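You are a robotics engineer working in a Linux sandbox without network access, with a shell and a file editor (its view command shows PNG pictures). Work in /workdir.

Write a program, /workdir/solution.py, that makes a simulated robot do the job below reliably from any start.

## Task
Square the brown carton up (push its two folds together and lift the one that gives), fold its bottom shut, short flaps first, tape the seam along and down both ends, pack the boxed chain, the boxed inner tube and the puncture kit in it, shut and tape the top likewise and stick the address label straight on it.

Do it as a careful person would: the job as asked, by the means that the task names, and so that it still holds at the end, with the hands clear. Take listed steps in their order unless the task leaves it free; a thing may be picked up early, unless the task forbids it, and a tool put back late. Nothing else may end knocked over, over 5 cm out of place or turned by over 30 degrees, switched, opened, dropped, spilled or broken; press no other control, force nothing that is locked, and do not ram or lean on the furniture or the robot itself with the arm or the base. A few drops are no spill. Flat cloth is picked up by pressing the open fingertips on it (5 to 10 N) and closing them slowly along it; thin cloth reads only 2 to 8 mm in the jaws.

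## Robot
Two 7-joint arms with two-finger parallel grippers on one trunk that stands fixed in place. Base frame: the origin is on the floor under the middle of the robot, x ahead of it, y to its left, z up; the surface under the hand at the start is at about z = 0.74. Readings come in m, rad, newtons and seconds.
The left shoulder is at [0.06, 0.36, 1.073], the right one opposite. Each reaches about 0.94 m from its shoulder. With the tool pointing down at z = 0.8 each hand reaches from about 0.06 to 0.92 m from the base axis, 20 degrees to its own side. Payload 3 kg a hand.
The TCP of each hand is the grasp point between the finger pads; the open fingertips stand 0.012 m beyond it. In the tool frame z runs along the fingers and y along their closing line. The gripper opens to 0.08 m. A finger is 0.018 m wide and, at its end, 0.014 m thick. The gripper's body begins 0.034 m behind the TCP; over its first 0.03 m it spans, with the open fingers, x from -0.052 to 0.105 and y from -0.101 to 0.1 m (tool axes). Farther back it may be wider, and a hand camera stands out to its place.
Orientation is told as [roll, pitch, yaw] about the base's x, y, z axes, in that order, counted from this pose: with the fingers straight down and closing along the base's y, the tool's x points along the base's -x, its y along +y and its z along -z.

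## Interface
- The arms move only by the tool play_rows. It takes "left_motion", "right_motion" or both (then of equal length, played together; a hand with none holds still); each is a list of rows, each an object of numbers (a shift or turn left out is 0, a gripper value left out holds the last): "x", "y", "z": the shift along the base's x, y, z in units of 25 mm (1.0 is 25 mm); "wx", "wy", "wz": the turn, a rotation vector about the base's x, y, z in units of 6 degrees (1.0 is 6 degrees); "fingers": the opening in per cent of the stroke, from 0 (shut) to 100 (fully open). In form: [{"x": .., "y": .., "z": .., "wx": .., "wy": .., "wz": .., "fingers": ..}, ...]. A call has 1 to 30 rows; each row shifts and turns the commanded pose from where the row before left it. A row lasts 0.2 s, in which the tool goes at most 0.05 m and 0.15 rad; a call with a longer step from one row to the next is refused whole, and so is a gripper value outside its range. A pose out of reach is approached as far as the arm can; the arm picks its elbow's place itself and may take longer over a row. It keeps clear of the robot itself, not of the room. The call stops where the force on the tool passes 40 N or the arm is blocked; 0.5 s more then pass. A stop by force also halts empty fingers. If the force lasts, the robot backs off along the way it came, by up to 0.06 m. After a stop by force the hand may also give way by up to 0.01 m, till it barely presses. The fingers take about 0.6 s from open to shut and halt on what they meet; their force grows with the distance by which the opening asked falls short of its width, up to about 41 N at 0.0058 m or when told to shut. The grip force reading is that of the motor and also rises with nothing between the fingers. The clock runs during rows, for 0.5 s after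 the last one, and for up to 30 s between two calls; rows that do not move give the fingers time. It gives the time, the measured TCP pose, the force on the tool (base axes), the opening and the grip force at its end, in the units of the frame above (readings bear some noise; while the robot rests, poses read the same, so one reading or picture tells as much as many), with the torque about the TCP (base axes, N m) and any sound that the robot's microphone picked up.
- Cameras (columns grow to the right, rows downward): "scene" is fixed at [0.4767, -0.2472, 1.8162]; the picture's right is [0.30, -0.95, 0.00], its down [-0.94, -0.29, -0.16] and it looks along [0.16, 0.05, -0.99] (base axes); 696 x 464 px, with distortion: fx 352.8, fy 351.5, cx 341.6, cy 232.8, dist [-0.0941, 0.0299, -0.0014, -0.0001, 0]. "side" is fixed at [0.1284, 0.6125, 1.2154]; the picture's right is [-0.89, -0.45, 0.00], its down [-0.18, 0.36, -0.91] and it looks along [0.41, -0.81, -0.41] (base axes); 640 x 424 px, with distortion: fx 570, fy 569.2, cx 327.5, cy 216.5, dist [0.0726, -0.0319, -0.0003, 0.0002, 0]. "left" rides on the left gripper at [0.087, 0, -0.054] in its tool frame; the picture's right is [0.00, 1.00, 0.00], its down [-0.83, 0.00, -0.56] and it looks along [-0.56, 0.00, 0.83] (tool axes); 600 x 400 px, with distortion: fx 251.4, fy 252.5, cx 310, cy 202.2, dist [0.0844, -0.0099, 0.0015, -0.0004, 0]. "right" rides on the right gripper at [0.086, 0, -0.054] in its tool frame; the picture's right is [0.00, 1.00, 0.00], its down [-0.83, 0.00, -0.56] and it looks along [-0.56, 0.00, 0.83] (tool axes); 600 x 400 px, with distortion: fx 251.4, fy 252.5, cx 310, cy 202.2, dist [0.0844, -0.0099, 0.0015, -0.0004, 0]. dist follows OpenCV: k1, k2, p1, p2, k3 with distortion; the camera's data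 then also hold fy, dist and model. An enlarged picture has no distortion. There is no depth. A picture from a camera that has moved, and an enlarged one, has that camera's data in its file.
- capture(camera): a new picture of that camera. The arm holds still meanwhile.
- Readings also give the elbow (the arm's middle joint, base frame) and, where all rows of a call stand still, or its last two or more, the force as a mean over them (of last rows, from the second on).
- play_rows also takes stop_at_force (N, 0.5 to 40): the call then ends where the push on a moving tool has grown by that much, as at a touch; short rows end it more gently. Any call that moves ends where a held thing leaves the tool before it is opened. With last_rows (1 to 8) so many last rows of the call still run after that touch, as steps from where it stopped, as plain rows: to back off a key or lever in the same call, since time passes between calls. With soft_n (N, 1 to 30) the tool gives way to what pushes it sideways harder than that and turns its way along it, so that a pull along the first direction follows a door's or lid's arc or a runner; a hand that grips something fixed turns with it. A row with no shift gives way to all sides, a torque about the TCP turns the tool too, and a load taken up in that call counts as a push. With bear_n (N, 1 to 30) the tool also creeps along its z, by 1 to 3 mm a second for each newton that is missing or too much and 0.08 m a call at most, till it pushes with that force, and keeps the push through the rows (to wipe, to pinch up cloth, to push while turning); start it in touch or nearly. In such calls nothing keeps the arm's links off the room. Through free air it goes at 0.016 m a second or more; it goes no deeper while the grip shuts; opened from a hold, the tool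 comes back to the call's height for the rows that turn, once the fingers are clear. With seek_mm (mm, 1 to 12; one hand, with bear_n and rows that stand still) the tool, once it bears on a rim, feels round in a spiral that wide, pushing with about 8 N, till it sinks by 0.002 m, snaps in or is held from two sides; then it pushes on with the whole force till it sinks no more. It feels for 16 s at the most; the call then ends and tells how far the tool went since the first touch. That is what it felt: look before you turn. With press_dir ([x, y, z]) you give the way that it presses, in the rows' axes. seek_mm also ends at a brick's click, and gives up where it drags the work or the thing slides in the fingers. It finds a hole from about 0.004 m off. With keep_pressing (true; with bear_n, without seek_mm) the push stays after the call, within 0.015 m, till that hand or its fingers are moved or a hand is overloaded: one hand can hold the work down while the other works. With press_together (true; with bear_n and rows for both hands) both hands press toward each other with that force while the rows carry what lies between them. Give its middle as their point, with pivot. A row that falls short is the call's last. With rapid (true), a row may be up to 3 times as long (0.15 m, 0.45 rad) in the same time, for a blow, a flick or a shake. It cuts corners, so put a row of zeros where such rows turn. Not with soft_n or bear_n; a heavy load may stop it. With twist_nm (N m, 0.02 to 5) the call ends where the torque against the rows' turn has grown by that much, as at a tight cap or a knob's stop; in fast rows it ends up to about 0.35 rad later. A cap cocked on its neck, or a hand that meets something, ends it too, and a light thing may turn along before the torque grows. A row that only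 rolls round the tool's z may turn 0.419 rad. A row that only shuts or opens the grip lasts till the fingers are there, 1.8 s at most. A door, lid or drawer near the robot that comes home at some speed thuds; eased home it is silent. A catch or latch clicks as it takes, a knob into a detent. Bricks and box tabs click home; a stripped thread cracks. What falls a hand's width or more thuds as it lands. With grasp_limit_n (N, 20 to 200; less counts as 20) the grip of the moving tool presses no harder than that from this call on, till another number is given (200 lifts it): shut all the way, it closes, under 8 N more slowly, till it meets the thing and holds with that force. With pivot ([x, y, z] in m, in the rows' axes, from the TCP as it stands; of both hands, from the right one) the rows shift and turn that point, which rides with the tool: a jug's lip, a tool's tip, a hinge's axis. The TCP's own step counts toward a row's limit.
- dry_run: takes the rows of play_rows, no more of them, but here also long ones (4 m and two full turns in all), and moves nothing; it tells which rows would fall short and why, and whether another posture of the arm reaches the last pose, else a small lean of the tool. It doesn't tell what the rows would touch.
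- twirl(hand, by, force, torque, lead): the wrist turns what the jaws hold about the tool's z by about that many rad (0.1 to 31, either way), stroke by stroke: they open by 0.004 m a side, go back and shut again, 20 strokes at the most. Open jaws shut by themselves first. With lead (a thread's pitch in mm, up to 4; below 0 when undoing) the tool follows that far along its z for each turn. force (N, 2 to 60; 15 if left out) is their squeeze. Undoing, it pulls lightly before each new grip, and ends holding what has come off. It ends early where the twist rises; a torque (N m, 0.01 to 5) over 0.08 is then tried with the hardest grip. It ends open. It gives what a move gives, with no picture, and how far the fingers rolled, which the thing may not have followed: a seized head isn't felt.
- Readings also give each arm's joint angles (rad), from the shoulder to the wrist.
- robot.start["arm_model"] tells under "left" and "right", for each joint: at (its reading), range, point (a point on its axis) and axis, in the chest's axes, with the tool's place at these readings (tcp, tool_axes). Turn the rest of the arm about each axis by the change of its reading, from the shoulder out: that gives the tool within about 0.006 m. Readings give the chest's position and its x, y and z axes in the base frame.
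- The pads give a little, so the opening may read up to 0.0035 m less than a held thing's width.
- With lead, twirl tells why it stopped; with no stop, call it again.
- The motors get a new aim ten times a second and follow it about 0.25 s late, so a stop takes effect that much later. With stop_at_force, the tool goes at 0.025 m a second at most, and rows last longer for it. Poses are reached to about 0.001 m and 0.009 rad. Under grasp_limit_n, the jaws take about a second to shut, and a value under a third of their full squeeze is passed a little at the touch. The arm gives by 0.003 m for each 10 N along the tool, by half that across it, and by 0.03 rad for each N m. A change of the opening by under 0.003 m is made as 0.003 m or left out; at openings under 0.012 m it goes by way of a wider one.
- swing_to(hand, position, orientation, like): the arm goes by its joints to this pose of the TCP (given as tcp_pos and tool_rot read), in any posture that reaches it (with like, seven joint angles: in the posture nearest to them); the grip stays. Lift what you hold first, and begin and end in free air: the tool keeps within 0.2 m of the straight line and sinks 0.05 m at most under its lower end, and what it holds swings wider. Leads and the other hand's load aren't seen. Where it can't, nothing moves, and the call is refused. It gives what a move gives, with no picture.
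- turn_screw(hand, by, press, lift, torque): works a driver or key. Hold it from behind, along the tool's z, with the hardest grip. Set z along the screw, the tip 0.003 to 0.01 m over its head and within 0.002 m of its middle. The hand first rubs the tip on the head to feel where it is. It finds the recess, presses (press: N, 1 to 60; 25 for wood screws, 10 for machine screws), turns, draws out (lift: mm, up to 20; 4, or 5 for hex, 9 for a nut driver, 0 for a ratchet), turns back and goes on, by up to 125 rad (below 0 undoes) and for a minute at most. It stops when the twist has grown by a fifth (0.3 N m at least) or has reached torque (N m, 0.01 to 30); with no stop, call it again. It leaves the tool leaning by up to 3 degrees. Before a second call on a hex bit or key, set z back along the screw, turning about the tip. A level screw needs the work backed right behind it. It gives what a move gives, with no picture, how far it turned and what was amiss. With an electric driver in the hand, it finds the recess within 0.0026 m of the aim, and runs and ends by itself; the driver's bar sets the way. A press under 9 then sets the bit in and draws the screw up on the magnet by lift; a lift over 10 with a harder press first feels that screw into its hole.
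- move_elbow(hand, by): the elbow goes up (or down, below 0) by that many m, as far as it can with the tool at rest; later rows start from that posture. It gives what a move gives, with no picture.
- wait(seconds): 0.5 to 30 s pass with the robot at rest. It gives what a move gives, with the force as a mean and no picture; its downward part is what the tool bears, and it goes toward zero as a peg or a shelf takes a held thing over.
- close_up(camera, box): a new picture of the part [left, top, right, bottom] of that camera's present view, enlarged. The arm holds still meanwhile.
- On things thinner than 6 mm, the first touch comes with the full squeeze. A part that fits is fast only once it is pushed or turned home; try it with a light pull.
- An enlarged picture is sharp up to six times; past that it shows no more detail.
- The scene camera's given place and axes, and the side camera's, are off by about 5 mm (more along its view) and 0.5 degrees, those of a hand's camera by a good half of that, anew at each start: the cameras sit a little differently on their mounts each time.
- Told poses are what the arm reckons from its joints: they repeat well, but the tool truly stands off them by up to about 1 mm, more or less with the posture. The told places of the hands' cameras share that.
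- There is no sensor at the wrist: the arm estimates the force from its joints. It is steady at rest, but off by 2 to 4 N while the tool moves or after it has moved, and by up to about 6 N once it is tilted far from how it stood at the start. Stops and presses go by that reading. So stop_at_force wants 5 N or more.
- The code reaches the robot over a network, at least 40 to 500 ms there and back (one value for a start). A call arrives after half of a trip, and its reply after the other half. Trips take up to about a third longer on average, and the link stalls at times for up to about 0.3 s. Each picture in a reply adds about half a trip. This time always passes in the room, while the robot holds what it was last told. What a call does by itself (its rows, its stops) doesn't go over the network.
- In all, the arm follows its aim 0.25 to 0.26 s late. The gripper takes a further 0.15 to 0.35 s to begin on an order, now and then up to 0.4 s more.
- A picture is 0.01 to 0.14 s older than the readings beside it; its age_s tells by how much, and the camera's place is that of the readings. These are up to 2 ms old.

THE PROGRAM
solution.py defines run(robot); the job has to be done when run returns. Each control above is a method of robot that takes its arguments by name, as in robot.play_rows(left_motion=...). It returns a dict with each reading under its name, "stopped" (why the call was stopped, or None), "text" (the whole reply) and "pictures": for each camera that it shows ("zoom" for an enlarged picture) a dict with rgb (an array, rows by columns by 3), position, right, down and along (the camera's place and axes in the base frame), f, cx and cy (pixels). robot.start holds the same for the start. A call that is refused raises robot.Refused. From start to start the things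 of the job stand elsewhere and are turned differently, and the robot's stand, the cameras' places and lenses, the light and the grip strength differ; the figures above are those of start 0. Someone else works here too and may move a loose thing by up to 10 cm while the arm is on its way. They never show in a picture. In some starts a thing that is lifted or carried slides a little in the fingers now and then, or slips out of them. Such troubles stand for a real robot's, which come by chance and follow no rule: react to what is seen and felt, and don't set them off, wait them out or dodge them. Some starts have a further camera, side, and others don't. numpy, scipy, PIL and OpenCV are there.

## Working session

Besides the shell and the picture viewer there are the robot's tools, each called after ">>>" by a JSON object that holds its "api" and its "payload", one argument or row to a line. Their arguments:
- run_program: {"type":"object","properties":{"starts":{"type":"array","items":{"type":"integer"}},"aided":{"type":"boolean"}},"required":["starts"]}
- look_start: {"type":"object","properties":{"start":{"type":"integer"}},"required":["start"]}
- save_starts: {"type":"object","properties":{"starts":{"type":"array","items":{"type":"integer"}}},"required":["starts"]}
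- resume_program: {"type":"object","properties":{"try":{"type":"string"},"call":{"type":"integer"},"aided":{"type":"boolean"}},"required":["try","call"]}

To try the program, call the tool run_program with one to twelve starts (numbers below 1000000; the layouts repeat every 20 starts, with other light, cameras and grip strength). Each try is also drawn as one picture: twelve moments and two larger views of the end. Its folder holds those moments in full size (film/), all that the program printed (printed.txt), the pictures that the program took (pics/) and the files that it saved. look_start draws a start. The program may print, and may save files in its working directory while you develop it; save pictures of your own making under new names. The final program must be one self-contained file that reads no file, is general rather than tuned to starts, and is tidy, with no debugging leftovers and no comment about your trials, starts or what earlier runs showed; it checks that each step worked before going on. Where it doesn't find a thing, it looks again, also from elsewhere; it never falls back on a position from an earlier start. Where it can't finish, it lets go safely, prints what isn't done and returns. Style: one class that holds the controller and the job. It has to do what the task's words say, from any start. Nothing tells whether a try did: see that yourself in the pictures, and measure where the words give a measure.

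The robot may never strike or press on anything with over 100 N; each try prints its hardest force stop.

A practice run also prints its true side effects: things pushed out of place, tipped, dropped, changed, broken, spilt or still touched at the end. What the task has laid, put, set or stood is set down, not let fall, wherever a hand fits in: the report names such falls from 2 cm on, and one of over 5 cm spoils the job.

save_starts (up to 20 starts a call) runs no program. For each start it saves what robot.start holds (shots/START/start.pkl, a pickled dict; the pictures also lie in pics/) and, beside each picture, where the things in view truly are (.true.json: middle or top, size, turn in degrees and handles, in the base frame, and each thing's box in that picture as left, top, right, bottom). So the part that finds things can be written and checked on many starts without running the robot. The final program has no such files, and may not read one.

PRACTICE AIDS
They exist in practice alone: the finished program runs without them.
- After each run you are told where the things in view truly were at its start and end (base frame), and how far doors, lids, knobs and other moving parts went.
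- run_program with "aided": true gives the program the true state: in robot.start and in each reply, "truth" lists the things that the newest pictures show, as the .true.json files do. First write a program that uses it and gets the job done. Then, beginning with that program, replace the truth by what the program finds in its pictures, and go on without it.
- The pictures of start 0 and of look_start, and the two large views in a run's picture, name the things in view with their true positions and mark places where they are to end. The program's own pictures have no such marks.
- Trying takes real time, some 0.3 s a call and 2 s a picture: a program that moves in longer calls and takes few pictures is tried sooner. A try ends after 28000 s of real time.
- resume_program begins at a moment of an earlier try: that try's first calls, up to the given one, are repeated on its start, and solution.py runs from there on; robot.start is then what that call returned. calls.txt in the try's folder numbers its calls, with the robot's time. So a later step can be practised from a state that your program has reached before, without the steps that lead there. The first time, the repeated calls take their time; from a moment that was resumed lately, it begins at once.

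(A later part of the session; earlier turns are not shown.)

```bash
cd /workdir && cat src/b_arm.py src/e_job.py
```

```text
class CartonPacker:
    """The robot's controller and the job."""

    def __init__(self, robot):
        self.robot, self.now = robot, dict(robot.start)
        self.arms = robot.start["arm_model"]
        self.chest = vec(*robot.start["chest position"]), np.transpose(robot.start["chest axes"])
        self.aim = {hand: self.pose(hand) for hand in SIDE}       # the poses that the rows shift
        self.mount = {hand: np.zeros(6) for hand in SIDE}         # errors of the cameras' told places
        self.load = {}                                            # hand -> (thing held, hand's pose on it)
        self.things, self.clutter, self.edge, self.gun_home = {}, [], 0.0, None
        self.place, self.stance, self.angles = None, FLAT, np.zeros(5)
        self.former = None                                        # the carton before a change that may not have worked
        self.cuts = 0                                             # how often the tape was heard to part

    # ---------------------------------------------------------------------- arms

    def call(self, control, **arguments):
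        reply = getattr(self.robot, control)(**arguments)
        self.now.update(reply)
        self.cuts += len(re.findall(r"\bsnap\b", reply.get("text", "")))
        return reply

    def pose(self, hand):
        return (vec(*self.now[hand + "_tcp_pos"]),
                Rotation.from_euler("xyz", self.now[hand + "_tool_rot"]).as_matrix() @ down(0))

    def gap(self, hand):
        return self.now[hand + "_finger_gap"]

    def force(self, hand):
        return vec(*self.now[hand + "_force"])

    def plan_rows(self, path, speed, turn):
        """Cut a path into rows: (the number of its key, the row for each hand, the poses after it)."""
        rows, aim, hands = [], dict(self.aim), {hand for key in path for hand in key}
        for number, key in enumerate(path):
            steps = {hand: np.zeros(6) for hand in hands}
            for hand, (position, axes, _) in key.items():
                steps[hand] = np.r_[position - aim[hand][0], Rotation.from_matrix(axes @ aim[hand][1].T).as_rotvec()]
            length = max(max(np.linalg.norm(step[:3]) / speed, np.linalg.norm(step[3:]) / turn) for step in steps.values())
            count, row = max(1, math.ceil(length - 0.02)), {}
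            for hand, step in steps.items():
                row[hand] = dict(zip(("x", "y", "z", "wx", "wy", "wz"), (step / count / ROW_UNITS).tolist()))
                if hand in key and key[hand][2] is not None:
                    row[hand]["fingers"] = min(100.0, 100 * float(key[hand][2]) / STROKE)
            for _ in range(count):
                aim = aim | {hand: (aim[hand][0] + step[:3] / count, Rotation.from_rotvec(step[3:] / count).as_matrix() @ aim[hand][1])
                             for hand, step in steps.items()}
                rows.append((number, row, aim))
        return rows

    def move(self, path, place=None, speed=0.012, turn=0.1, slack=0.006, **options):
        """Play a path, with at most that speed and turn in a row; tells whether a touch ended it.

        Where a hand falls short by no more than slack, the path goes on from there.
        """
        path = [key if place is None else key_at(place, key) for key in path]
        rows, again = self.plan_rows(path, speed, turn), False
        while rows:
            some, rows = rows[:30], rows[30:]
            reply = self.call("play_rows", **{hand + "_motion": [row[hand] for _, row, _ in some] for hand in some[0][1]}, **options)
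            short = {hand: (int(row), float(by)) for hand, row, by in
                     re.findall(r"(left|right) hand out of reach.*row (\d+):.*short by ([\d.]+) m", reply["text"])}
            number, row, self.aim = some[max((row for row, _ in short.values()), default=len(some)) - 1]
            self.aim = self.aim | {hand: self.pose(hand) for hand in row if reply["stopped"] or hand in short or "bear_n" in options}
            if reply["stopped"]:
                if "as much as was asked" in reply["stopped"]:
                    return True
                raise Failure(reply["stopped"])
            if any(by > slack for _, by in short.values()):
                raise Failure("a pose is out of reach")
            if short:
                again = number > 0 or not again
                path = path[number + (not again):]
                rows = self.plan_rows(path, speed, turn)
        return False

    def gently(self, path, place=None, limit=9, **options):
        """Play a path on which the hands should meet no more than a small force."""
        if self.move(path, place, stop_at_force=limit, **options):
            raise Failure("a hand met something in its way")

    def step(self, shifts, **options):
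        """Shift hands along the base's axes."""
        return self.move([{hand: (self.aim[hand][0] + shift, self.aim[hand][1], None) for hand, shift in shifts.items()}],
                         **options)

    def grip(self, hands, opening, limit=200):
        self.call("play_rows", grasp_limit_n=limit,
                  **{hand + "_motion": [{"fingers": 100 * float(opening) / STROKE}] * 3 for hand in hands})

    def pause(self, seconds):
        self.call("wait", seconds=seconds)

    def swing(self, hand, pose, posture):
        """Take an arm by its joints to a pose, in about that posture."""
        self.call("swing_to", hand=hand, position=pose[0].tolist(), like=list(posture),
                  orientation=Rotation.from_matrix(pose[1] @ down(0).T).as_euler("xyz").tolist())
        self.aim[hand] = self.pose(hand)

    def reach_below(self, hand, axes):
        """How far a hand and its load reach below the TCP."""
        boxes = hand_boxes((np.zeros(3), axes), STROKE)
        if hand in self.load:
            name, (position, hold) = self.load[hand]
            boxes += [(axes @ hold.T @ (c - position), axes @ hold.T @ a, half) for c, a, half in SOLIDS[name]]
        return max(abs(a[2]) @ half - c[2] for c, a, half in boxes)

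    def travel(self, key, place=None, ceiling=None, speed=0.045, slack=0.008):
        """Bring hands to poses through the free air over the work, turning each the way its wrist can."""
        def attitude(hand, axes):
            tilt = Rotation.align_vectors([axes[:, 2]], [-Z])[0]
            level = tilt.inv().apply(axes[:, 1])
            return np.r_[tilt.as_rotvec(), wrap(math.degrees(math.atan2(-level[0], level[1])), -45 * SIDE[hand])]

        key = key if place is None else key_at(place, key)
        floor = TABLE + (ceiling or CEILING[self.stance])
        self.aim.update({hand: self.pose(hand) for hand in key})
        ends = {hand: (np.r_[self.aim[hand][0], attitude(hand, self.aim[hand][1])], np.r_[goal[0], attitude(hand, goal[1])])
                for hand, goal in key.items()}
        pieces = max(math.ceil(np.linalg.norm((b - a) * vec(0, 0, 0, 2, 2, 2, 0.025)) + 0.01) for a, b in ends.values())
        path = [{} for _ in range(pieces + 1)]
        for hand, (a, b) in ends.items():
            for number, between in enumerate(np.linspace(a, b, pieces + 1)):
                axes = Rotation.from_rotvec(between[3:6]).as_matrix() @ down(between[6])
                height = max(between[2], floor + self.reach_below(hand, axes))
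                path[number][hand] = vec(*between[:2], height), axes, key[hand][2] if number else None
        self.move(path, speed=speed, turn=0.14, slack=0.1)
        for hand in key:
            if abs(self.now[hand + "_joint angles"][2]) > 1.15 and hand not in self.load:
                self.raise_elbow(hand, floor)
        self.move([path[-1], key], speed=speed, turn=0.14, slack=slack)

    def raise_elbow(self, hand, floor):
        """Undo the drift of an elbow that has swung far to one side."""
        position, axes = self.pose(hand)
        position[2] = max(position[2], floor + self.reach_below(hand, axes) + 0.05)
        self.move([{hand: (position, axes, None)}], speed=0.04, slack=0.1)
        joints = self.now[hand + "_joint angles"]
        with contextlib.suppress(self.robot.Refused):
            self.swing(hand, self.pose(hand), (0, 0.3, 0.2, joints[3], 0, *joints[5:]))

    # ------------------------------------------------------------------- looking

    def photos(self, hands=SIDE):
        return [self.develop(hand, self.call("capture", camera=hand)["pictures"][hand]) for hand in hands]

    def watch(self, turn=0):
        """Pictures of the carton from its two sides."""
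        target = origin(self.place) + Z * CEILING[self.stance] / 2.2
        self.travel(both(lambda s: lookout(target, 25 + turn + 90 * s)), slack=0.1)
        return self.photos()

    def match_carton(self, views, stance, guess, angles, free, reach):
        """Fit the carton's place and the free ones of its angles; gives place, angles and quality."""
        def quality(index, value):
            trial = np.where(np.arange(5) == index, value, angles)
            return self.score(views, shape(carton_boxes(stance, trial)), place[None], 0.001, others)[0]

        others, angles = self.obstacles(), angles.copy()
        place, best = self.fit(views, shape(carton_boxes(stance, angles)), guess, reach, 5 + 170 * reach, others)
        for spans in ((45, 45, 45, 45, 24), (6, 6, 6, 6, 3))[:2 * bool(free)]:
            for index in free:
                values = angles[index] + np.linspace(-1, 1, 7 + spans[index] // 3) * spans[index]
                angles[index] = max(values, key=lambda v: quality(index, v) - 0.0002 * abs(v - angles[index]))
            place, best = self.fit(views, shape(carton_boxes(stance, angles)), place, 0.005, 2, others)
        return place, angles, best

    def find_carton(self, *free):
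        """Measure the carton, which may also be as it formerly was. free are the angles that may have changed."""
        states = [(self.stance, self.place, self.angles)] + [self.former] * bool(self.former)
        for turn in (0, -35, 30):
            views, fits = self.watch(turn), []
            for reach in (0.018, 0.13):
                fits += [(state[0], *self.match_carton(views, *state, free, reach)) for state in states]
                stance, place, angles, quality = max(fits, key=lambda fit: fit[3])
                if quality > 1.3 * CARTON_FIT and (abs(place - self.place) < (0.009, 0.009, 4)).all():
                    break
            if quality > CARTON_FIT:
                self.stance, self.place, self.angles, self.former = stance, place, angles, None
                return views
        raise Failure("the carton is not to be seen")

    def expect(self, stance, place, angles):
        """Note how the carton should be after the next move; the next look decides whether it is."""
        self.former = self.stance, self.place, self.angles
        self.stance, self.place, self.angles = stance, place, vec(*angles)

    def locate(self, name, hand):
        """Find a thing from where the hand is, or else from elsewhere; tells whether it has moved."""
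        before = self.things[name]
        for bearing in (None, 180, 180 + 70 * -SIDE[hand]):
            if bearing is not None:
                self.travel({hand: lookout(origin(before), bearing, 0.12, 0.34)}, slack=0.1)
            place = self.recognise(name, self.photos([hand]), before)
            if place is not None:
                self.things[name] = place
                return bearing is not None or np.linalg.norm((place - before) * vec(1, 1, 0.002)) > 0.015
        raise Failure(f"the {name} is not to be seen")

    def survey(self, attempt):
        """Look over the table, check the cameras against each other and find all the things."""
        def viewpoint(x, y, z, yaw, tilt):
            def pose(s):
                axes = down(-s * yaw) @ rot(Y, tilt)
                return vec(x - 0.04 * attempt, s * (y + 0.04 * attempt) - 0.13, z) - axes @ CAMERA, axes, STROKE
            return both(pose)

        views = []
        for spot in ((0.60, 0.29, 1.15, 0, 34), (0.64, 0.36, 1.10, 80, 34), (0.73, 0.29, 1.12, 150, 15), (0.56, 0.36, 1.05, 90, 0)):
            self.travel(viewpoint(*spot), slack=0.1)
            views += self.photos()
        if not self.calibrate(views):
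            raise Failure("the pictures have too little in common")
        self.read_table(views)
        self.things = {}
        for name in (KIT, TUBE, CHAIN, TRAY_NAME, GUN, LABEL_NAME, FLAT):
            goods = [self.things[n] for n in GOODS if n in self.things]
            hint = vec(self.edge + 0.2, {GUN: -0.5, LABEL_NAME: -0.3, FLAT: -0.15}.get(name, 0.2), -90 * (name == GUN))
            place = self.recognise(name, views, np.mean(goods, 0) if goods and name in (*GOODS, TRAY_NAME) else hint)
            if place is None:
                raise Failure(f"the {name} is not to be seen")
            self.things[name] = place
        self.place, self.gun_home = self.things.pop(FLAT), self.things[GUN]

    # ----------------------------------------------------------- moving the carton

    def bring(self, goal, hands, **options):
        """Move hands that have hold of the carton so that it comes to another place."""
        hold = {hand: (*seen_from(self.place, self.aim[hand]), None) for hand in hands}
        path = [key_at(place, hold) for place in np.linspace(self.place, goal, 7)]
        self.move(path[:1] * 3 * ("bear_n" in options) + path[1:], **options)
        self.place = vec(*goal)

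    def drag(self, goal):
        """Slide the flat carton under the fingertips; where only one hand reaches it, without turning it."""
        key, aside = dragging(0.115), {}
        if self.joint_margin([key], BESIDE, self.place[None])[0] < 0.05:
            hand = "left" if self.place[1] > 0 else "right"
            key, aside, goal = {hand: dragging(0)[hand]}, parked(other(hand)), vec(*goal[:2], self.place[2])
        self.travel(key_at(self.place, raised(key, 0.018)) | aside)
        self.move([key], self.place, 0.006)
        self.bring(goal, key, speed=0.008, turn=0.04, bear_n=7)

    def pinch_and_carry(self, goal, key):
        """Carry the open carton by its upright flaps."""
        self.travel(key_at(self.place, raised(key, 0.045)) | ({} if "left" in key else parked("left")))
        self.gently([key], self.place)
        self.grip(key, 0)
        if any(abs(self.gap(hand) - BOARD) > 0.003 for hand in key):
            raise Failure("a flap was missed")
        self.step({hand: Z * 0.008 for hand in key})
        self.bring(goal, key, speed=0.015)
        self.step({hand: Z * -0.0075 for hand in key}, speed=0.004)
        self.grip(key, 0.04)

    def squeeze(self, path):
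        """Close both hands on the carton and make sure that they bear on it."""
        before = self.force("left") - self.force("right")
        self.move(path, self.place, 0.005)
        if (self.force("left") - self.force("right") - before) @ rot(Z, self.place[2]) @ Y < 6:
            raise Failure("the hands found no hold on the carton")

    def clamp_and_carry(self, goal):
< truncated lines 266-407 >
...elf.move(right[2:], self.place)
        self.set_long_flaps([(75, 0.05), (85, 0.05), (93, 0.05)])

    def take(self, name, key, width, limit, lift=0.04):
        """Shut a hand that hovers over a thing on it, and lift it clear."""
        (hand, (position, axes, _)), = key.items()
        self.move([raised(key, 0.035)], self.things[name], 0.025)
        self.gently([key], self.things[name])
        self.grip([hand], 0, limit)
        if abs(self.gap(hand) - width + 0.001) > 0.005:
            raise Failure(f"the {name} was missed")
        self.load[hand] = name, (position, axes)
        self.step({hand: Z * lift})

    def take_gun(self, lift):
        grasp = {"right": (GUN_GRIP, down(0), 0.05)}
        for _ in range(4):
            self.travel(raised(grasp, 0.14), self.things[GUN])
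            if not self.locate(GUN, "right"):
                return self.take(GUN, grasp, 0.023, 30, lift)
        raise Failure("the tape gun does not stay in its place")

    def put_down(self, hand, place):
        """Set down what a hand holds."""
        name, (position, axes) = self.load[hand]
        key, self.things[name] = {hand: (position, axes, None)}, place
        if np.linalg.norm(self.pose(hand)[0] - placed(place, key[hand])[0]) > 0.11:
            self.travel(raised(key, 0.03), place, speed=0.035)
        self.move([raised(key, 0.012)], place)
        self.move([raised(key, -0.006)], place, 0.004, stop_at_force=6)
        self.grip([hand], self.gap(hand) + 0.02)
        del self.load[hand]
        self.step({hand: Z * 0.06}, speed=0.025)

    def measure_hold(self):
        """See how the gun has turned in the jaws, from where the edges of its handle meet in the picture."""
        self.check_load("right", 0.022)
        view, = self.photos(["right"])
        rows, edges, misfit = np.arange(20, 240, 4), [], 0.0
        light = np.log(cv2.GaussianBlur(view.rgb, (0, 0), 1.5)[rows] + 12.0)
        reddening = np.gradient(light[..., 0] - light[..., 1], axis=1)[:, 40:-40]
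        for columns in (reddening.argmax(1) + 40, reddening.argmin(1) + 40):
            slope, offset = siegelslopes(columns, rows)
            edges.append(vec(-1, slope, offset))
            misfit = max(misfit, np.median(abs(slope * rows + offset - columns)))
        way = self.pose("right")[1].T @ view.axes @ np.linalg.solve(view.lens, np.cross(*edges))
        sag = math.degrees(math.atan(-way[2] / way[0]))
        hold = down(0) @ rot(Y, -(sag if misfit < 4 and -8 < sag < GUN_SAG else GUN_SAG))
        self.load["right"] = GUN, (GUN_GRIP, hold)
        self.quality = sag, misfit
        return hold

    def check_load(self, hand, width):
        if abs(self.gap(hand) - width) > 0.006:
            raise Failure(f"the {self.load[hand][0]} has slipped")

    def roller_lag(self, hold):
        """How far the gun's roller stays behind where it was sent, along the carton's axes."""
        there, sent = (p + axes @ hold.T @ (GUN_ROLLER - GUN_GRIP) for p, axes in (self.pose("right"), self.aim["right"]))
        return (there - sent) @ rot(Z, self.place[2])

    def feel_far_wall(self, hold):
        """Touch the far end with the roller; gives the carton's place as felt."""
        paths, place = taping(self.stance, hold), self.place
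        self.move(paths.far_end[:2], place, 0.02)
        for _ in range(4):
            self.move(paths.far_end[2:], place, 0.005)
            lag = self.roller_lag(hold)[0]
            place = shifted(place, max(lag, 0) - 0.005)
            if lag > 0.002:
                return place
        raise Failure("the gun found no wall")

    def round_near_edge(self, path, place, hold):
        """Bring the roller round the near edge, farther out if it hangs on it; gives the carton's place as felt."""
        for _ in range(3):
            self.move(path, place, 0.006, 0.06)
            if self.roller_lag(hold)[2] < 0.002:
                return place
            place = shifted(place, -0.006)
        raise Failure("the gun hangs on the near edge")

    def tape(self, attempt):
        """Run the tape up the far end, along the seam and down the near end, while the left hand holds the flaps."""
        def bridge(height, opening):
            return {"left": holding(-0.06, 0, top + height, rot(Y, -30) @ down(0), opening)}

        def steady(y, height):
            return {"left": holding(0, y, top + height, flank(1, 40))}

        top = HINGE[self.stance] + BOARD / 2
        self.make_room(self.taping_job(self.stance), self.turning_job() if self.stance == "inverted" else self.labelling_job())
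        self.travel(key_at(self.place, bridge(0.08, STROKE)) | parked("right"))
        self.move([bridge(0.03, STROKE), bridge(-0.005, 0.062)], self.place, 0.008)
        self.take_gun(0.04)
        self.travel(taping(self.stance).far_end[0], self.place, top + 0.02, 0.025)
        hold = self.measure_hold()
        twist = np.interp(self.now["right_gripper_force"], (16, 20, 30), (22, 17, 8)) + 2 * attempt
        place, slide = self.feel_far_wall(hold), 0.0004 * (twist - 3)
        self.move(taping(self.stance, hold, twist).rise, place, 0.005, 0.06)
        place = shifted(place, -0.002)
        self.move(taping(self.stance, hold, twist, slide).corner, place, 0.005, 0.06)
        slide += np.clip(self.roller_lag(hold)[2] - 0.004, -0.005, 0.01)
        paths = taping(self.stance, hold, twist, slide)
        self.expect(self.stance, self.place, (90, 90, 90, 90, self.angles[4]))
        self.move(paths.first_half, place, 0.009)
        self.move([bridge(0.03, None)], place, 0.01)
        position, axes, _ = bridge(0.06, None)["left"]
        self.move([{"left": (position + vec(-0.03, 0.17, 0), axes, None)}, steady(0.17, 0.05), steady(0.06, 0.02)], place, 0.035, 0.14)
        self.move([steady(0.06, -0.006)], place, 0.006)
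        self.move(paths.second_half, place, 0.012, 0.09)
        place = self.round_near_edge(paths.rounding, place, hold)
        self.move(paths.descent, place, 0.005, 0.06)
        cuts = self.cuts
        for keys in (paths.cut[:2], *([key] for key in paths.cut[2:])):
            if self.cuts == cuts:
                self.move(keys, place, 0.006, 0.06)
        self.move(paths.away, place, 0.02)
        self.move([steady(0.06, 0.03), steady(0.2, 0.13)], place, 0.025)
        self.put_down("right", self.gun_home)
        views = self.find_carton()
        if min(self.angles[2:4]) < 90 or not self.tape_is_whole(views + self.look_at_ends()):
            raise Failure("the tape does not cover the seam and both ends")

    def look_at_ends(self):
        middle, along = origin(self.place) + Z * (HINGE[self.stance] - 0.02), rot(Z, self.place[2]) @ X * LENGTH / 2
        self.travel({"left": lookout(middle - along, 145, 0.18, 0.22), "right": lookout(middle + along, -55, 0.16, 0.17)}, slack=0.1)
        return self.photos()

    def band_contrast(self, view, line):
        """For each point of a line on the carton, how much the colour there differs from that on both sides of it."""
        points = line[:, None] + np.outer(np.linspace(-0.06, 0.06, 61), Y)
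        rgb, seen = self.sample(view, spread(self.place[None], points.reshape(-1, 3)).reshape(points.shape))
        warmth = cv2.blur(np.log((rgb[..., 0] + 8.0) / (rgb[..., 2] + 8.0)), (3, 1))
        shifts = [(np.minimum(abs(warmth[:, i - 6] - warmth[:, i - 18]), abs(warmth[:, i + 6] - warmth[:, i + 18]))
                   * seen[:, i - 18:i + 19].all(1)) for i in range(20, 41)]
        return max(shifts, key=np.sum)

    def tape_is_whole(self, views):
        """Whether the tape shows all along the seam and well down both ends; the last two views are of the ends."""
        top, end = HINGE[self.stance] + BOARD / 2, (LENGTH + BOARD) / 2
        seam = np.array([(x, 0, top) for x in np.linspace(-0.095, 0.095, 20)])
        tails = [self.band_contrast(view, np.array([(s * end, 0, top - z) for z in (0.018, 0.024, 0.03)]))
                 for s, view in zip((-1, 1), views[-2:])]
        contrast = np.concatenate([np.max([self.band_contrast(view, seam) for view in views], axis=0), *tails])
        self.contrast = contrast
        return contrast.min() > 0.15

    def turn_onto_end(self, attempt):
        if self.stance == "inverted":
            self.make_room(self.turning_job())
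        self.tumble(turning_over()[0], "on end")

    def turn_upright(self, attempt):
        self.tumble(turning_over()[1], "upright", 0.03)

    def closing_jobs(self):
        return self.shutting_job(), self.taping_job("upright"), self.labelling_job()

    def packing_jobs(self):
        return (*(self.packing_ways(name) for name in GOODS if name in self.things), *self.closing_jobs())

    def splay(self, attempt):
        """Bend the long top flaps outward, so that a hand fits into the carton."""
        self.make_room(self.splaying_job(), *self.packing_jobs())
        out, back = splaying()
        self.travel(out[0], self.place)
        self.move(out[1:], self.place)
        self.pause(9)
        self.move(back, self.place)
        self.angles[2:4] = -79
        self.find_carton(2, 3)
        if max(self.angles[2:4]) > -66:
            raise Failure("the long flaps did not stay out")

    def pack(self, name, attempt):
        for tries in range(4):
            hand, yaw = self.make_room(*self.packing_jobs())
            grasp, goal = grasping(name, hand, yaw), lowering(name, hand)
            self.travel(key_at(self.things[name], raised(grasp, 0.15)) | parked(other(hand)))
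            if not self.locate(name, hand):
                break
        else:
            raise Failure(f"the {name} does not stay in its place")
        self.take(name, grasp, GOODS[name][1], 25)
        self.travel(raised(goal, 0.08), self.place, speed=0.035)
        self.move([raised(goal, 0.025)], self.place, 0.015)
        self.move([goal], self.place, 0.005, stop_at_force=9)
        self.grip([hand], GOODS[name][1] + 0.009)
        del self.load[hand], self.things[name]
        self.step({hand: Z * 0.04}, speed=0.01)
        if name == KIT:
            self.push_kit_aside(hand)
        self.find_carton()

    def push_kit_aside(self, hand):
        """Open the fingers in the middle of the carton, which clears it for the other things."""
        key = {hand: (vec(0.001, 0, 0.033), lowering(CHAIN, hand)[hand][1], 0)}
        self.travel(raised(key, 0.03), self.place)
        self.gently([key], self.place)
        for opening in (0.04, 0.055, 0.072, 0.05):
            self.grip([hand], opening)

    def stick_label(self, attempt):
        top, peel = HINGE["upright"] + BOARD / 2, peeling()
        self.make_room(self.labelling_job())
        self.travel({"right": lookout(origin(self.things[LABEL_NAME]) + Z * LABEL_HEIGHT, 200, 0.08, 0.22)} | parked("left"),
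                    ceiling=0.13, slack=0.1)
        self.locate(LABEL_NAME, "right")
        self.swing("right", placed(self.things[LABEL_NAME], raised(peel[0], 0.16)["right"]), WITH_LABEL)
        self.move(peel[:1], self.things[LABEL_NAME], 0.025)
        self.move(peel[1:], self.things[LABEL_NAME], 0.006)
        self.grip(["right"], 0)
        self.move([{"right": (peel[-1]["right"][0] + shift, peel[-1]["right"][1], None)}
                   for shift in (Z * 0.02, vec(0.01, 0, 0.06), vec(0.01, 0, 0.13))], self.things[LABEL_NAME], 0.008)
        lay = laying(top)
        self.move(lay[:1], self.place, 0.025)
        self.move(lay[1:], self.place, 0.005)
        self.grip(["right"], 0.012)
        position, axes, _ = lay[-1]["right"]
        self.move([{"right": (position + shift, axes, None)} for shift in (vec(-0.015, 0, 0.001), vec(-0.04, 0, 0.003))], self.place, 0.005)
        self.step({"right": Z * 0.17}, speed=0.03)
        self.swing("right", placed(self.place, (vec(0, -0.1, 0.28), down(60))), BESIDE)

    def press_label(self, attempt):
        top = HINGE["upright"] + BOARD / 2
        views = self.find_carton()
        label, quality = self.fit(views, shape(label_boxes(top)), shifted(self.place, -0.007, -0.036), 0.04, 15)
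        if quality < 0.3:
            raise Failure("the label does not lie on the carton")
        dabs = [{"right": (vec(x, 0, top + z), down(0), 0.03)} for x in (0.04, 0, -0.04) for z in (0.022, 0.0095, 0.0095, 0.022)]
        self.travel(key_at(label, dabs[0]) | parked("left"), ceiling=0.13)
        self.move(dabs[1:], label, 0.006)
        self.travel(parked("right"))

    def let_go(self):
        """Put down what the hands hold and take them clear of the work."""
        for hand in SIDE:
            self.aim[hand] = self.pose(hand)
            if hand in self.load and self.gap(hand) > 0.01:
                self.put_down(hand, self.things[self.load[hand][0]])
            elif self.gap(hand) < 0.03:
                self.grip([hand], 0.03)
            self.load.pop(hand, None)
        self.step({hand: self.pose(hand)[1] @ vec(0.01, 0, -0.015) + Z * 0.01 for hand in SIDE}, slack=0.1)
        self.travel(parked("left") | parked("right"), ceiling=CEILING["inverted"], slack=0.1)

    def steps(self):
        return [("find the things", self.survey),
                ("square the carton up", self.square_up),
                ("stand it on its top", self.stand_up),
                ("fold the short bottom flaps", self.fold_short_flaps),
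                ("fold the long bottom flaps", self.fold_long_bottom_flaps),
                ("tape the bottom", self.tape),
                ("turn it onto its end", self.turn_onto_end),
                ("turn it upright", self.turn_upright),
                ("open the top", self.splay),
                *((f"pack the {name}", functools.partial(self.pack, name)) for name in GOODS),
                ("fold the short top flaps", self.fold_short_flaps),
                ("fold the long top flaps", self.fold_long_top_flaps),
                ("tape the top", self.tape),
                ("put the label on", self.stick_label),
                ("press the label down", self.press_label)]

    def perform(self, step):
        """Do a step; after a failure, take the hands clear, look again and try anew."""
        for attempt in range(3):
            try:
                return step(attempt)
            except (Failure, self.robot.Refused):
                self.let_go()
                if attempt == 2:
                    raise
                if self.stance in HINGE and not self.former and min(self.angles[2:4]) < 90:
                    self.find_carton(0, 1, 2, 3)
                elif self.stance != FLAT:
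                    self.find_carton()

    def run(self):
        steps = self.steps()
        for number, (_, step) in enumerate(steps):
            try:
                self.perform(step)
            except (Failure, self.robot.Refused) as trouble:
                print(f"Stopped, since {trouble}. Not done: " + "; ".join(what for what, _ in steps[number:]) + ".")
                return
        print("The carton is packed, taped and labelled.")


def run(robot):
    CartonPacker(robot).run()
```

```bash
cd /workdir; sed -n 120,270p src/e_job.py
```

```text
            raise Failure("the hands found no hold on the carton")

    def clamp_and_carry(self, goal):
        """Carry the carton between the fingertips of both hands."""
        def key(spare, lift=0.0):
            return clamping(Z * (HINGE[self.stance] - 0.03 + lift), (WIDTH + BOARD) / 2 + spare, 35, -10)

        self.travel(key(0.02), self.place)
        self.squeeze([key(-0.005)])
        self.move([key(-0.005, 0.01)], self.place, 0.006)
        self.bring(goal, SIDE, speed=0.015, turn=0.06)
        self.move([key(-0.005), key(0.025)], self.place, 0.005)

    def carry(self, goal):
        """Take the carton elsewhere in the way that its state allows, and look where it has come to be."""
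        if self.stance == FLAT:
            self.drag(goal)
            return self.find_flat()
        if self.stance == "upright" and max(self.angles[:2]) < 20:
            self.pinch_and_carry(goal, pinching_ends(0.04))
        elif self.stance == "inverted" and max(self.angles[2:4]) < 20:
            side = 1 if self.place[2] < -50 else -1
            self.pinch_and_carry(goal - (0, 0, 180 * (side > 0)),
                                 {"right": (vec(0, side * WIDTH / 2, 0.228), down(90 + 90 * side), 0.04)})
            self.place[2] = wrap(self.place[2], 0, 180)
        else:
            self.clamp_and_carry(goal)
        self.find_carton()

    def make_room(self, *jobs):
        """Move the carton if its place does not suit the next piece of work; gives the best way to do that work."""
        for _ in range(4):
            rating = self.rate(jobs[0], self.place[None])[0] if abs(self.place[2]) < 50 else -9
            if rating > 0.15:
                break
            goal = self.best_place(jobs)
            if self.rate(jobs[0], goal[None])[0] < rating + 0.2:
                break
            self.carry(goal)
        if self.rate(jobs[0], self.place[None])[0] < -0.4:
            raise Failure("there is no room to work")
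        return self.best_way(jobs[0])

    def best_way(self, job):
        return max(job, key=lambda way: self.rate(job[way], self.place[None])[0]) if isinstance(job, dict) else None

    def tumble(self, paths, stance, shift=0.0, spin=0.0):
        """Turn the carton by a quarter between both hands."""
        approach, squeeze, turn, land, release = paths
        if self.stance == stance:
            return
        place = self.place
        self.travel(approach[0], place)
        self.move(approach[1:], place)
        self.squeeze(squeeze)
        self.expect(stance, shifted(place, shift, 0, spin), (90 * (stance == "on end"),) * 4 + (0,))
        self.move(turn, place, 0.015, 0.08)
        self.move(land, place, 0.004)
        self.move(release, place, 0.008)
        self.find_carton(4)
        if self.stance != stance:
            raise Failure("the carton did not turn")

    # ------------------------------------------------------------------- the job

    def find_flat(self):
        for height in (0.15, 0.26):
            self.travel(raised(at_folds(0.15, -0.15), height), self.place, slack=0.1)
            place = self.recognise(FLAT, self.photos(), self.place)
            if place is not None:
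                self.place = place
                return
        raise Failure("the flat carton is not to be seen")

    def square_up(self, attempt):
        """Push the two folds together, lift the one that gives, and bend the walls past square."""
        fold = FOLDS / 2
        if distance(spread(self.place[None], SHAPES[FLAT].points), [placed(self.things[GUN], b) for b in SOLIDS[GUN]]).min() < 0.04:
            self.take_gun(0.012)
            self.put_down("right", self.gun_home - (0, 0.06, 0))
        self.find_flat()
        self.make_room(self.squaring_ways())
        beside = at_folds(fold + 0.007, -fold - 0.007)
        self.travel(raised(beside, 0.025), self.place)
        self.gently([beside], self.place)
        self.move([at_folds(fold - 0.001, -fold - 0.007)], self.place, 0.004)
        if not self.move([{"right": at_folds(0, 0.015 - fold)["right"]}], self.place, 0.002, stop_at_force=8):
            raise Failure("the folds were not between the hands")
        left, right = ((p + axes @ vec(-0.009, 0, 0.012))[1] for p, axes in (seen_from(self.place, self.pose(hand)) for hand in SIDE))
        start, bend, ease = squaring(left, left - right)
        self.move(start + bend, self.place, 0.01, 0.06)
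        self.pause(4)
        self.move(ease, self.place, 0.01, 0.06)
        self.place, self.stance, self.angles = shifted(self.place, 0, left - fold - 0.025), "lying", vec(0, 0, 0, 0, -9)
        self.find_carton(4)
        if abs(self.angles[4]) > 25:
            raise Failure("the carton did not stay open")

    def stand_up(self, attempt):
        self.tumble(standing_up(self.best_way(self.standing_ways()), self.angles[4]), "inverted", spin=-90)

    def fold_short_flaps(self, attempt):
        """Bend the short flaps well in, so that they stay near the level."""
        bottom = self.stance == "inverted"
        if not bottom:
            self.make_room(*self.closing_jobs())
        yaws = (90, 90) if self.place[2] < -50 else (-90, 90)
        arc = [(0, 0.05), (15, 0.05), (30, 0.05), (45, 0.04), (60, 0.04), (75, 0.032), (90, 0.032), (105, 0.032), (120, 0.032),
               (135, 0.036)] + [(144, 0.039), (153, 0.04)] * bottom
        self.travel(short_fold(self.stance, 0, 0.1, 0.012, yaws), self.place)
        self.move([short_fold(self.stance, 0, 0.05, 0.012, yaws)] + [short_fold(self.stance, a, r, 0, yaws) for a, r in arc], self.place)
        self.pause(9)
        self.move([short_fold(self.stance, a, 0.03, 0.005, yaws) for a in range(arc[-1][0] - 15, 59, -15)], self.place)
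        self.angles[:2] = 92 if bottom else 80
        self.find_carton(0, 1)
        if min(self.angles[:2]) < (83 if bottom else 65):
            raise Failure("the short flaps did not stay in")

    def set_long_flaps(self, arc):
        """Press the long flaps shut, so that they stay half way."""
        self.move([long_fold(self.stance, a, r) for a, r in arc], self.place)
        self.pause(9)
        self.move([long_fold(self.stance, a, 0.05, 0.005) for a in (75, 60, 45, 30)], self.place)
        self.angles[:4] = (92, 92, 51, 51) if self.stance == "inverted" else (88, 88, 37, 37)
        self.find_carton(2, 3)
        if min(self.angles[2:4]) < 27:
            raise Failure("the long flaps did not stay in")

    def fold_long_bottom_flaps(self, attempt):
        self.make_room(self.taping_job("inverted"), self.turning_job())
        self.travel(long_fold("inverted", 0, 0.11, 0.02), self.place)
        self.move([long_fold("inverted", 0, 0.055, 0.015)], self.place)
        self.set_long_flaps([(0, 0.055), (15, 0.055), (30, 0.052), (45, 0.052), (60, 0.05), (75, 0.05), (85, 0.05), (92, 0.05)])

    def fold_long_top_flaps(self, attempt):
        """The right hand holds the short flaps down till the left long flap lies over them."""
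        def hold(height):
            return {"right": holding(0, -0.05, height, flank(-1, 18))}

        self.make_room(*self.closing_jobs())
        left, right = scooping("left"), scooping("right")
        self.travel(left[0] | hold(0.17), self.place)
        self.move([left[1] | hold(0.12), left[2] | hold(0.089)] + left[3:], self.place)
        self.move([hold(0.16)] + right[:2], self.place, 0.025)
        self.move(right[2:], self.place)
        self.set_long_flaps([(75, 0.05), (85, 0.05), (93, 0.05)])

    def take(self, name, key, width, limit, lift=0.04):
        """Shut a hand that hovers over a thing on it, and lift it clear."""
        (hand, (position, axes, _)), = key.items()
        self.move([raised(key, 0.035)], self.things[name], 0.025)
```

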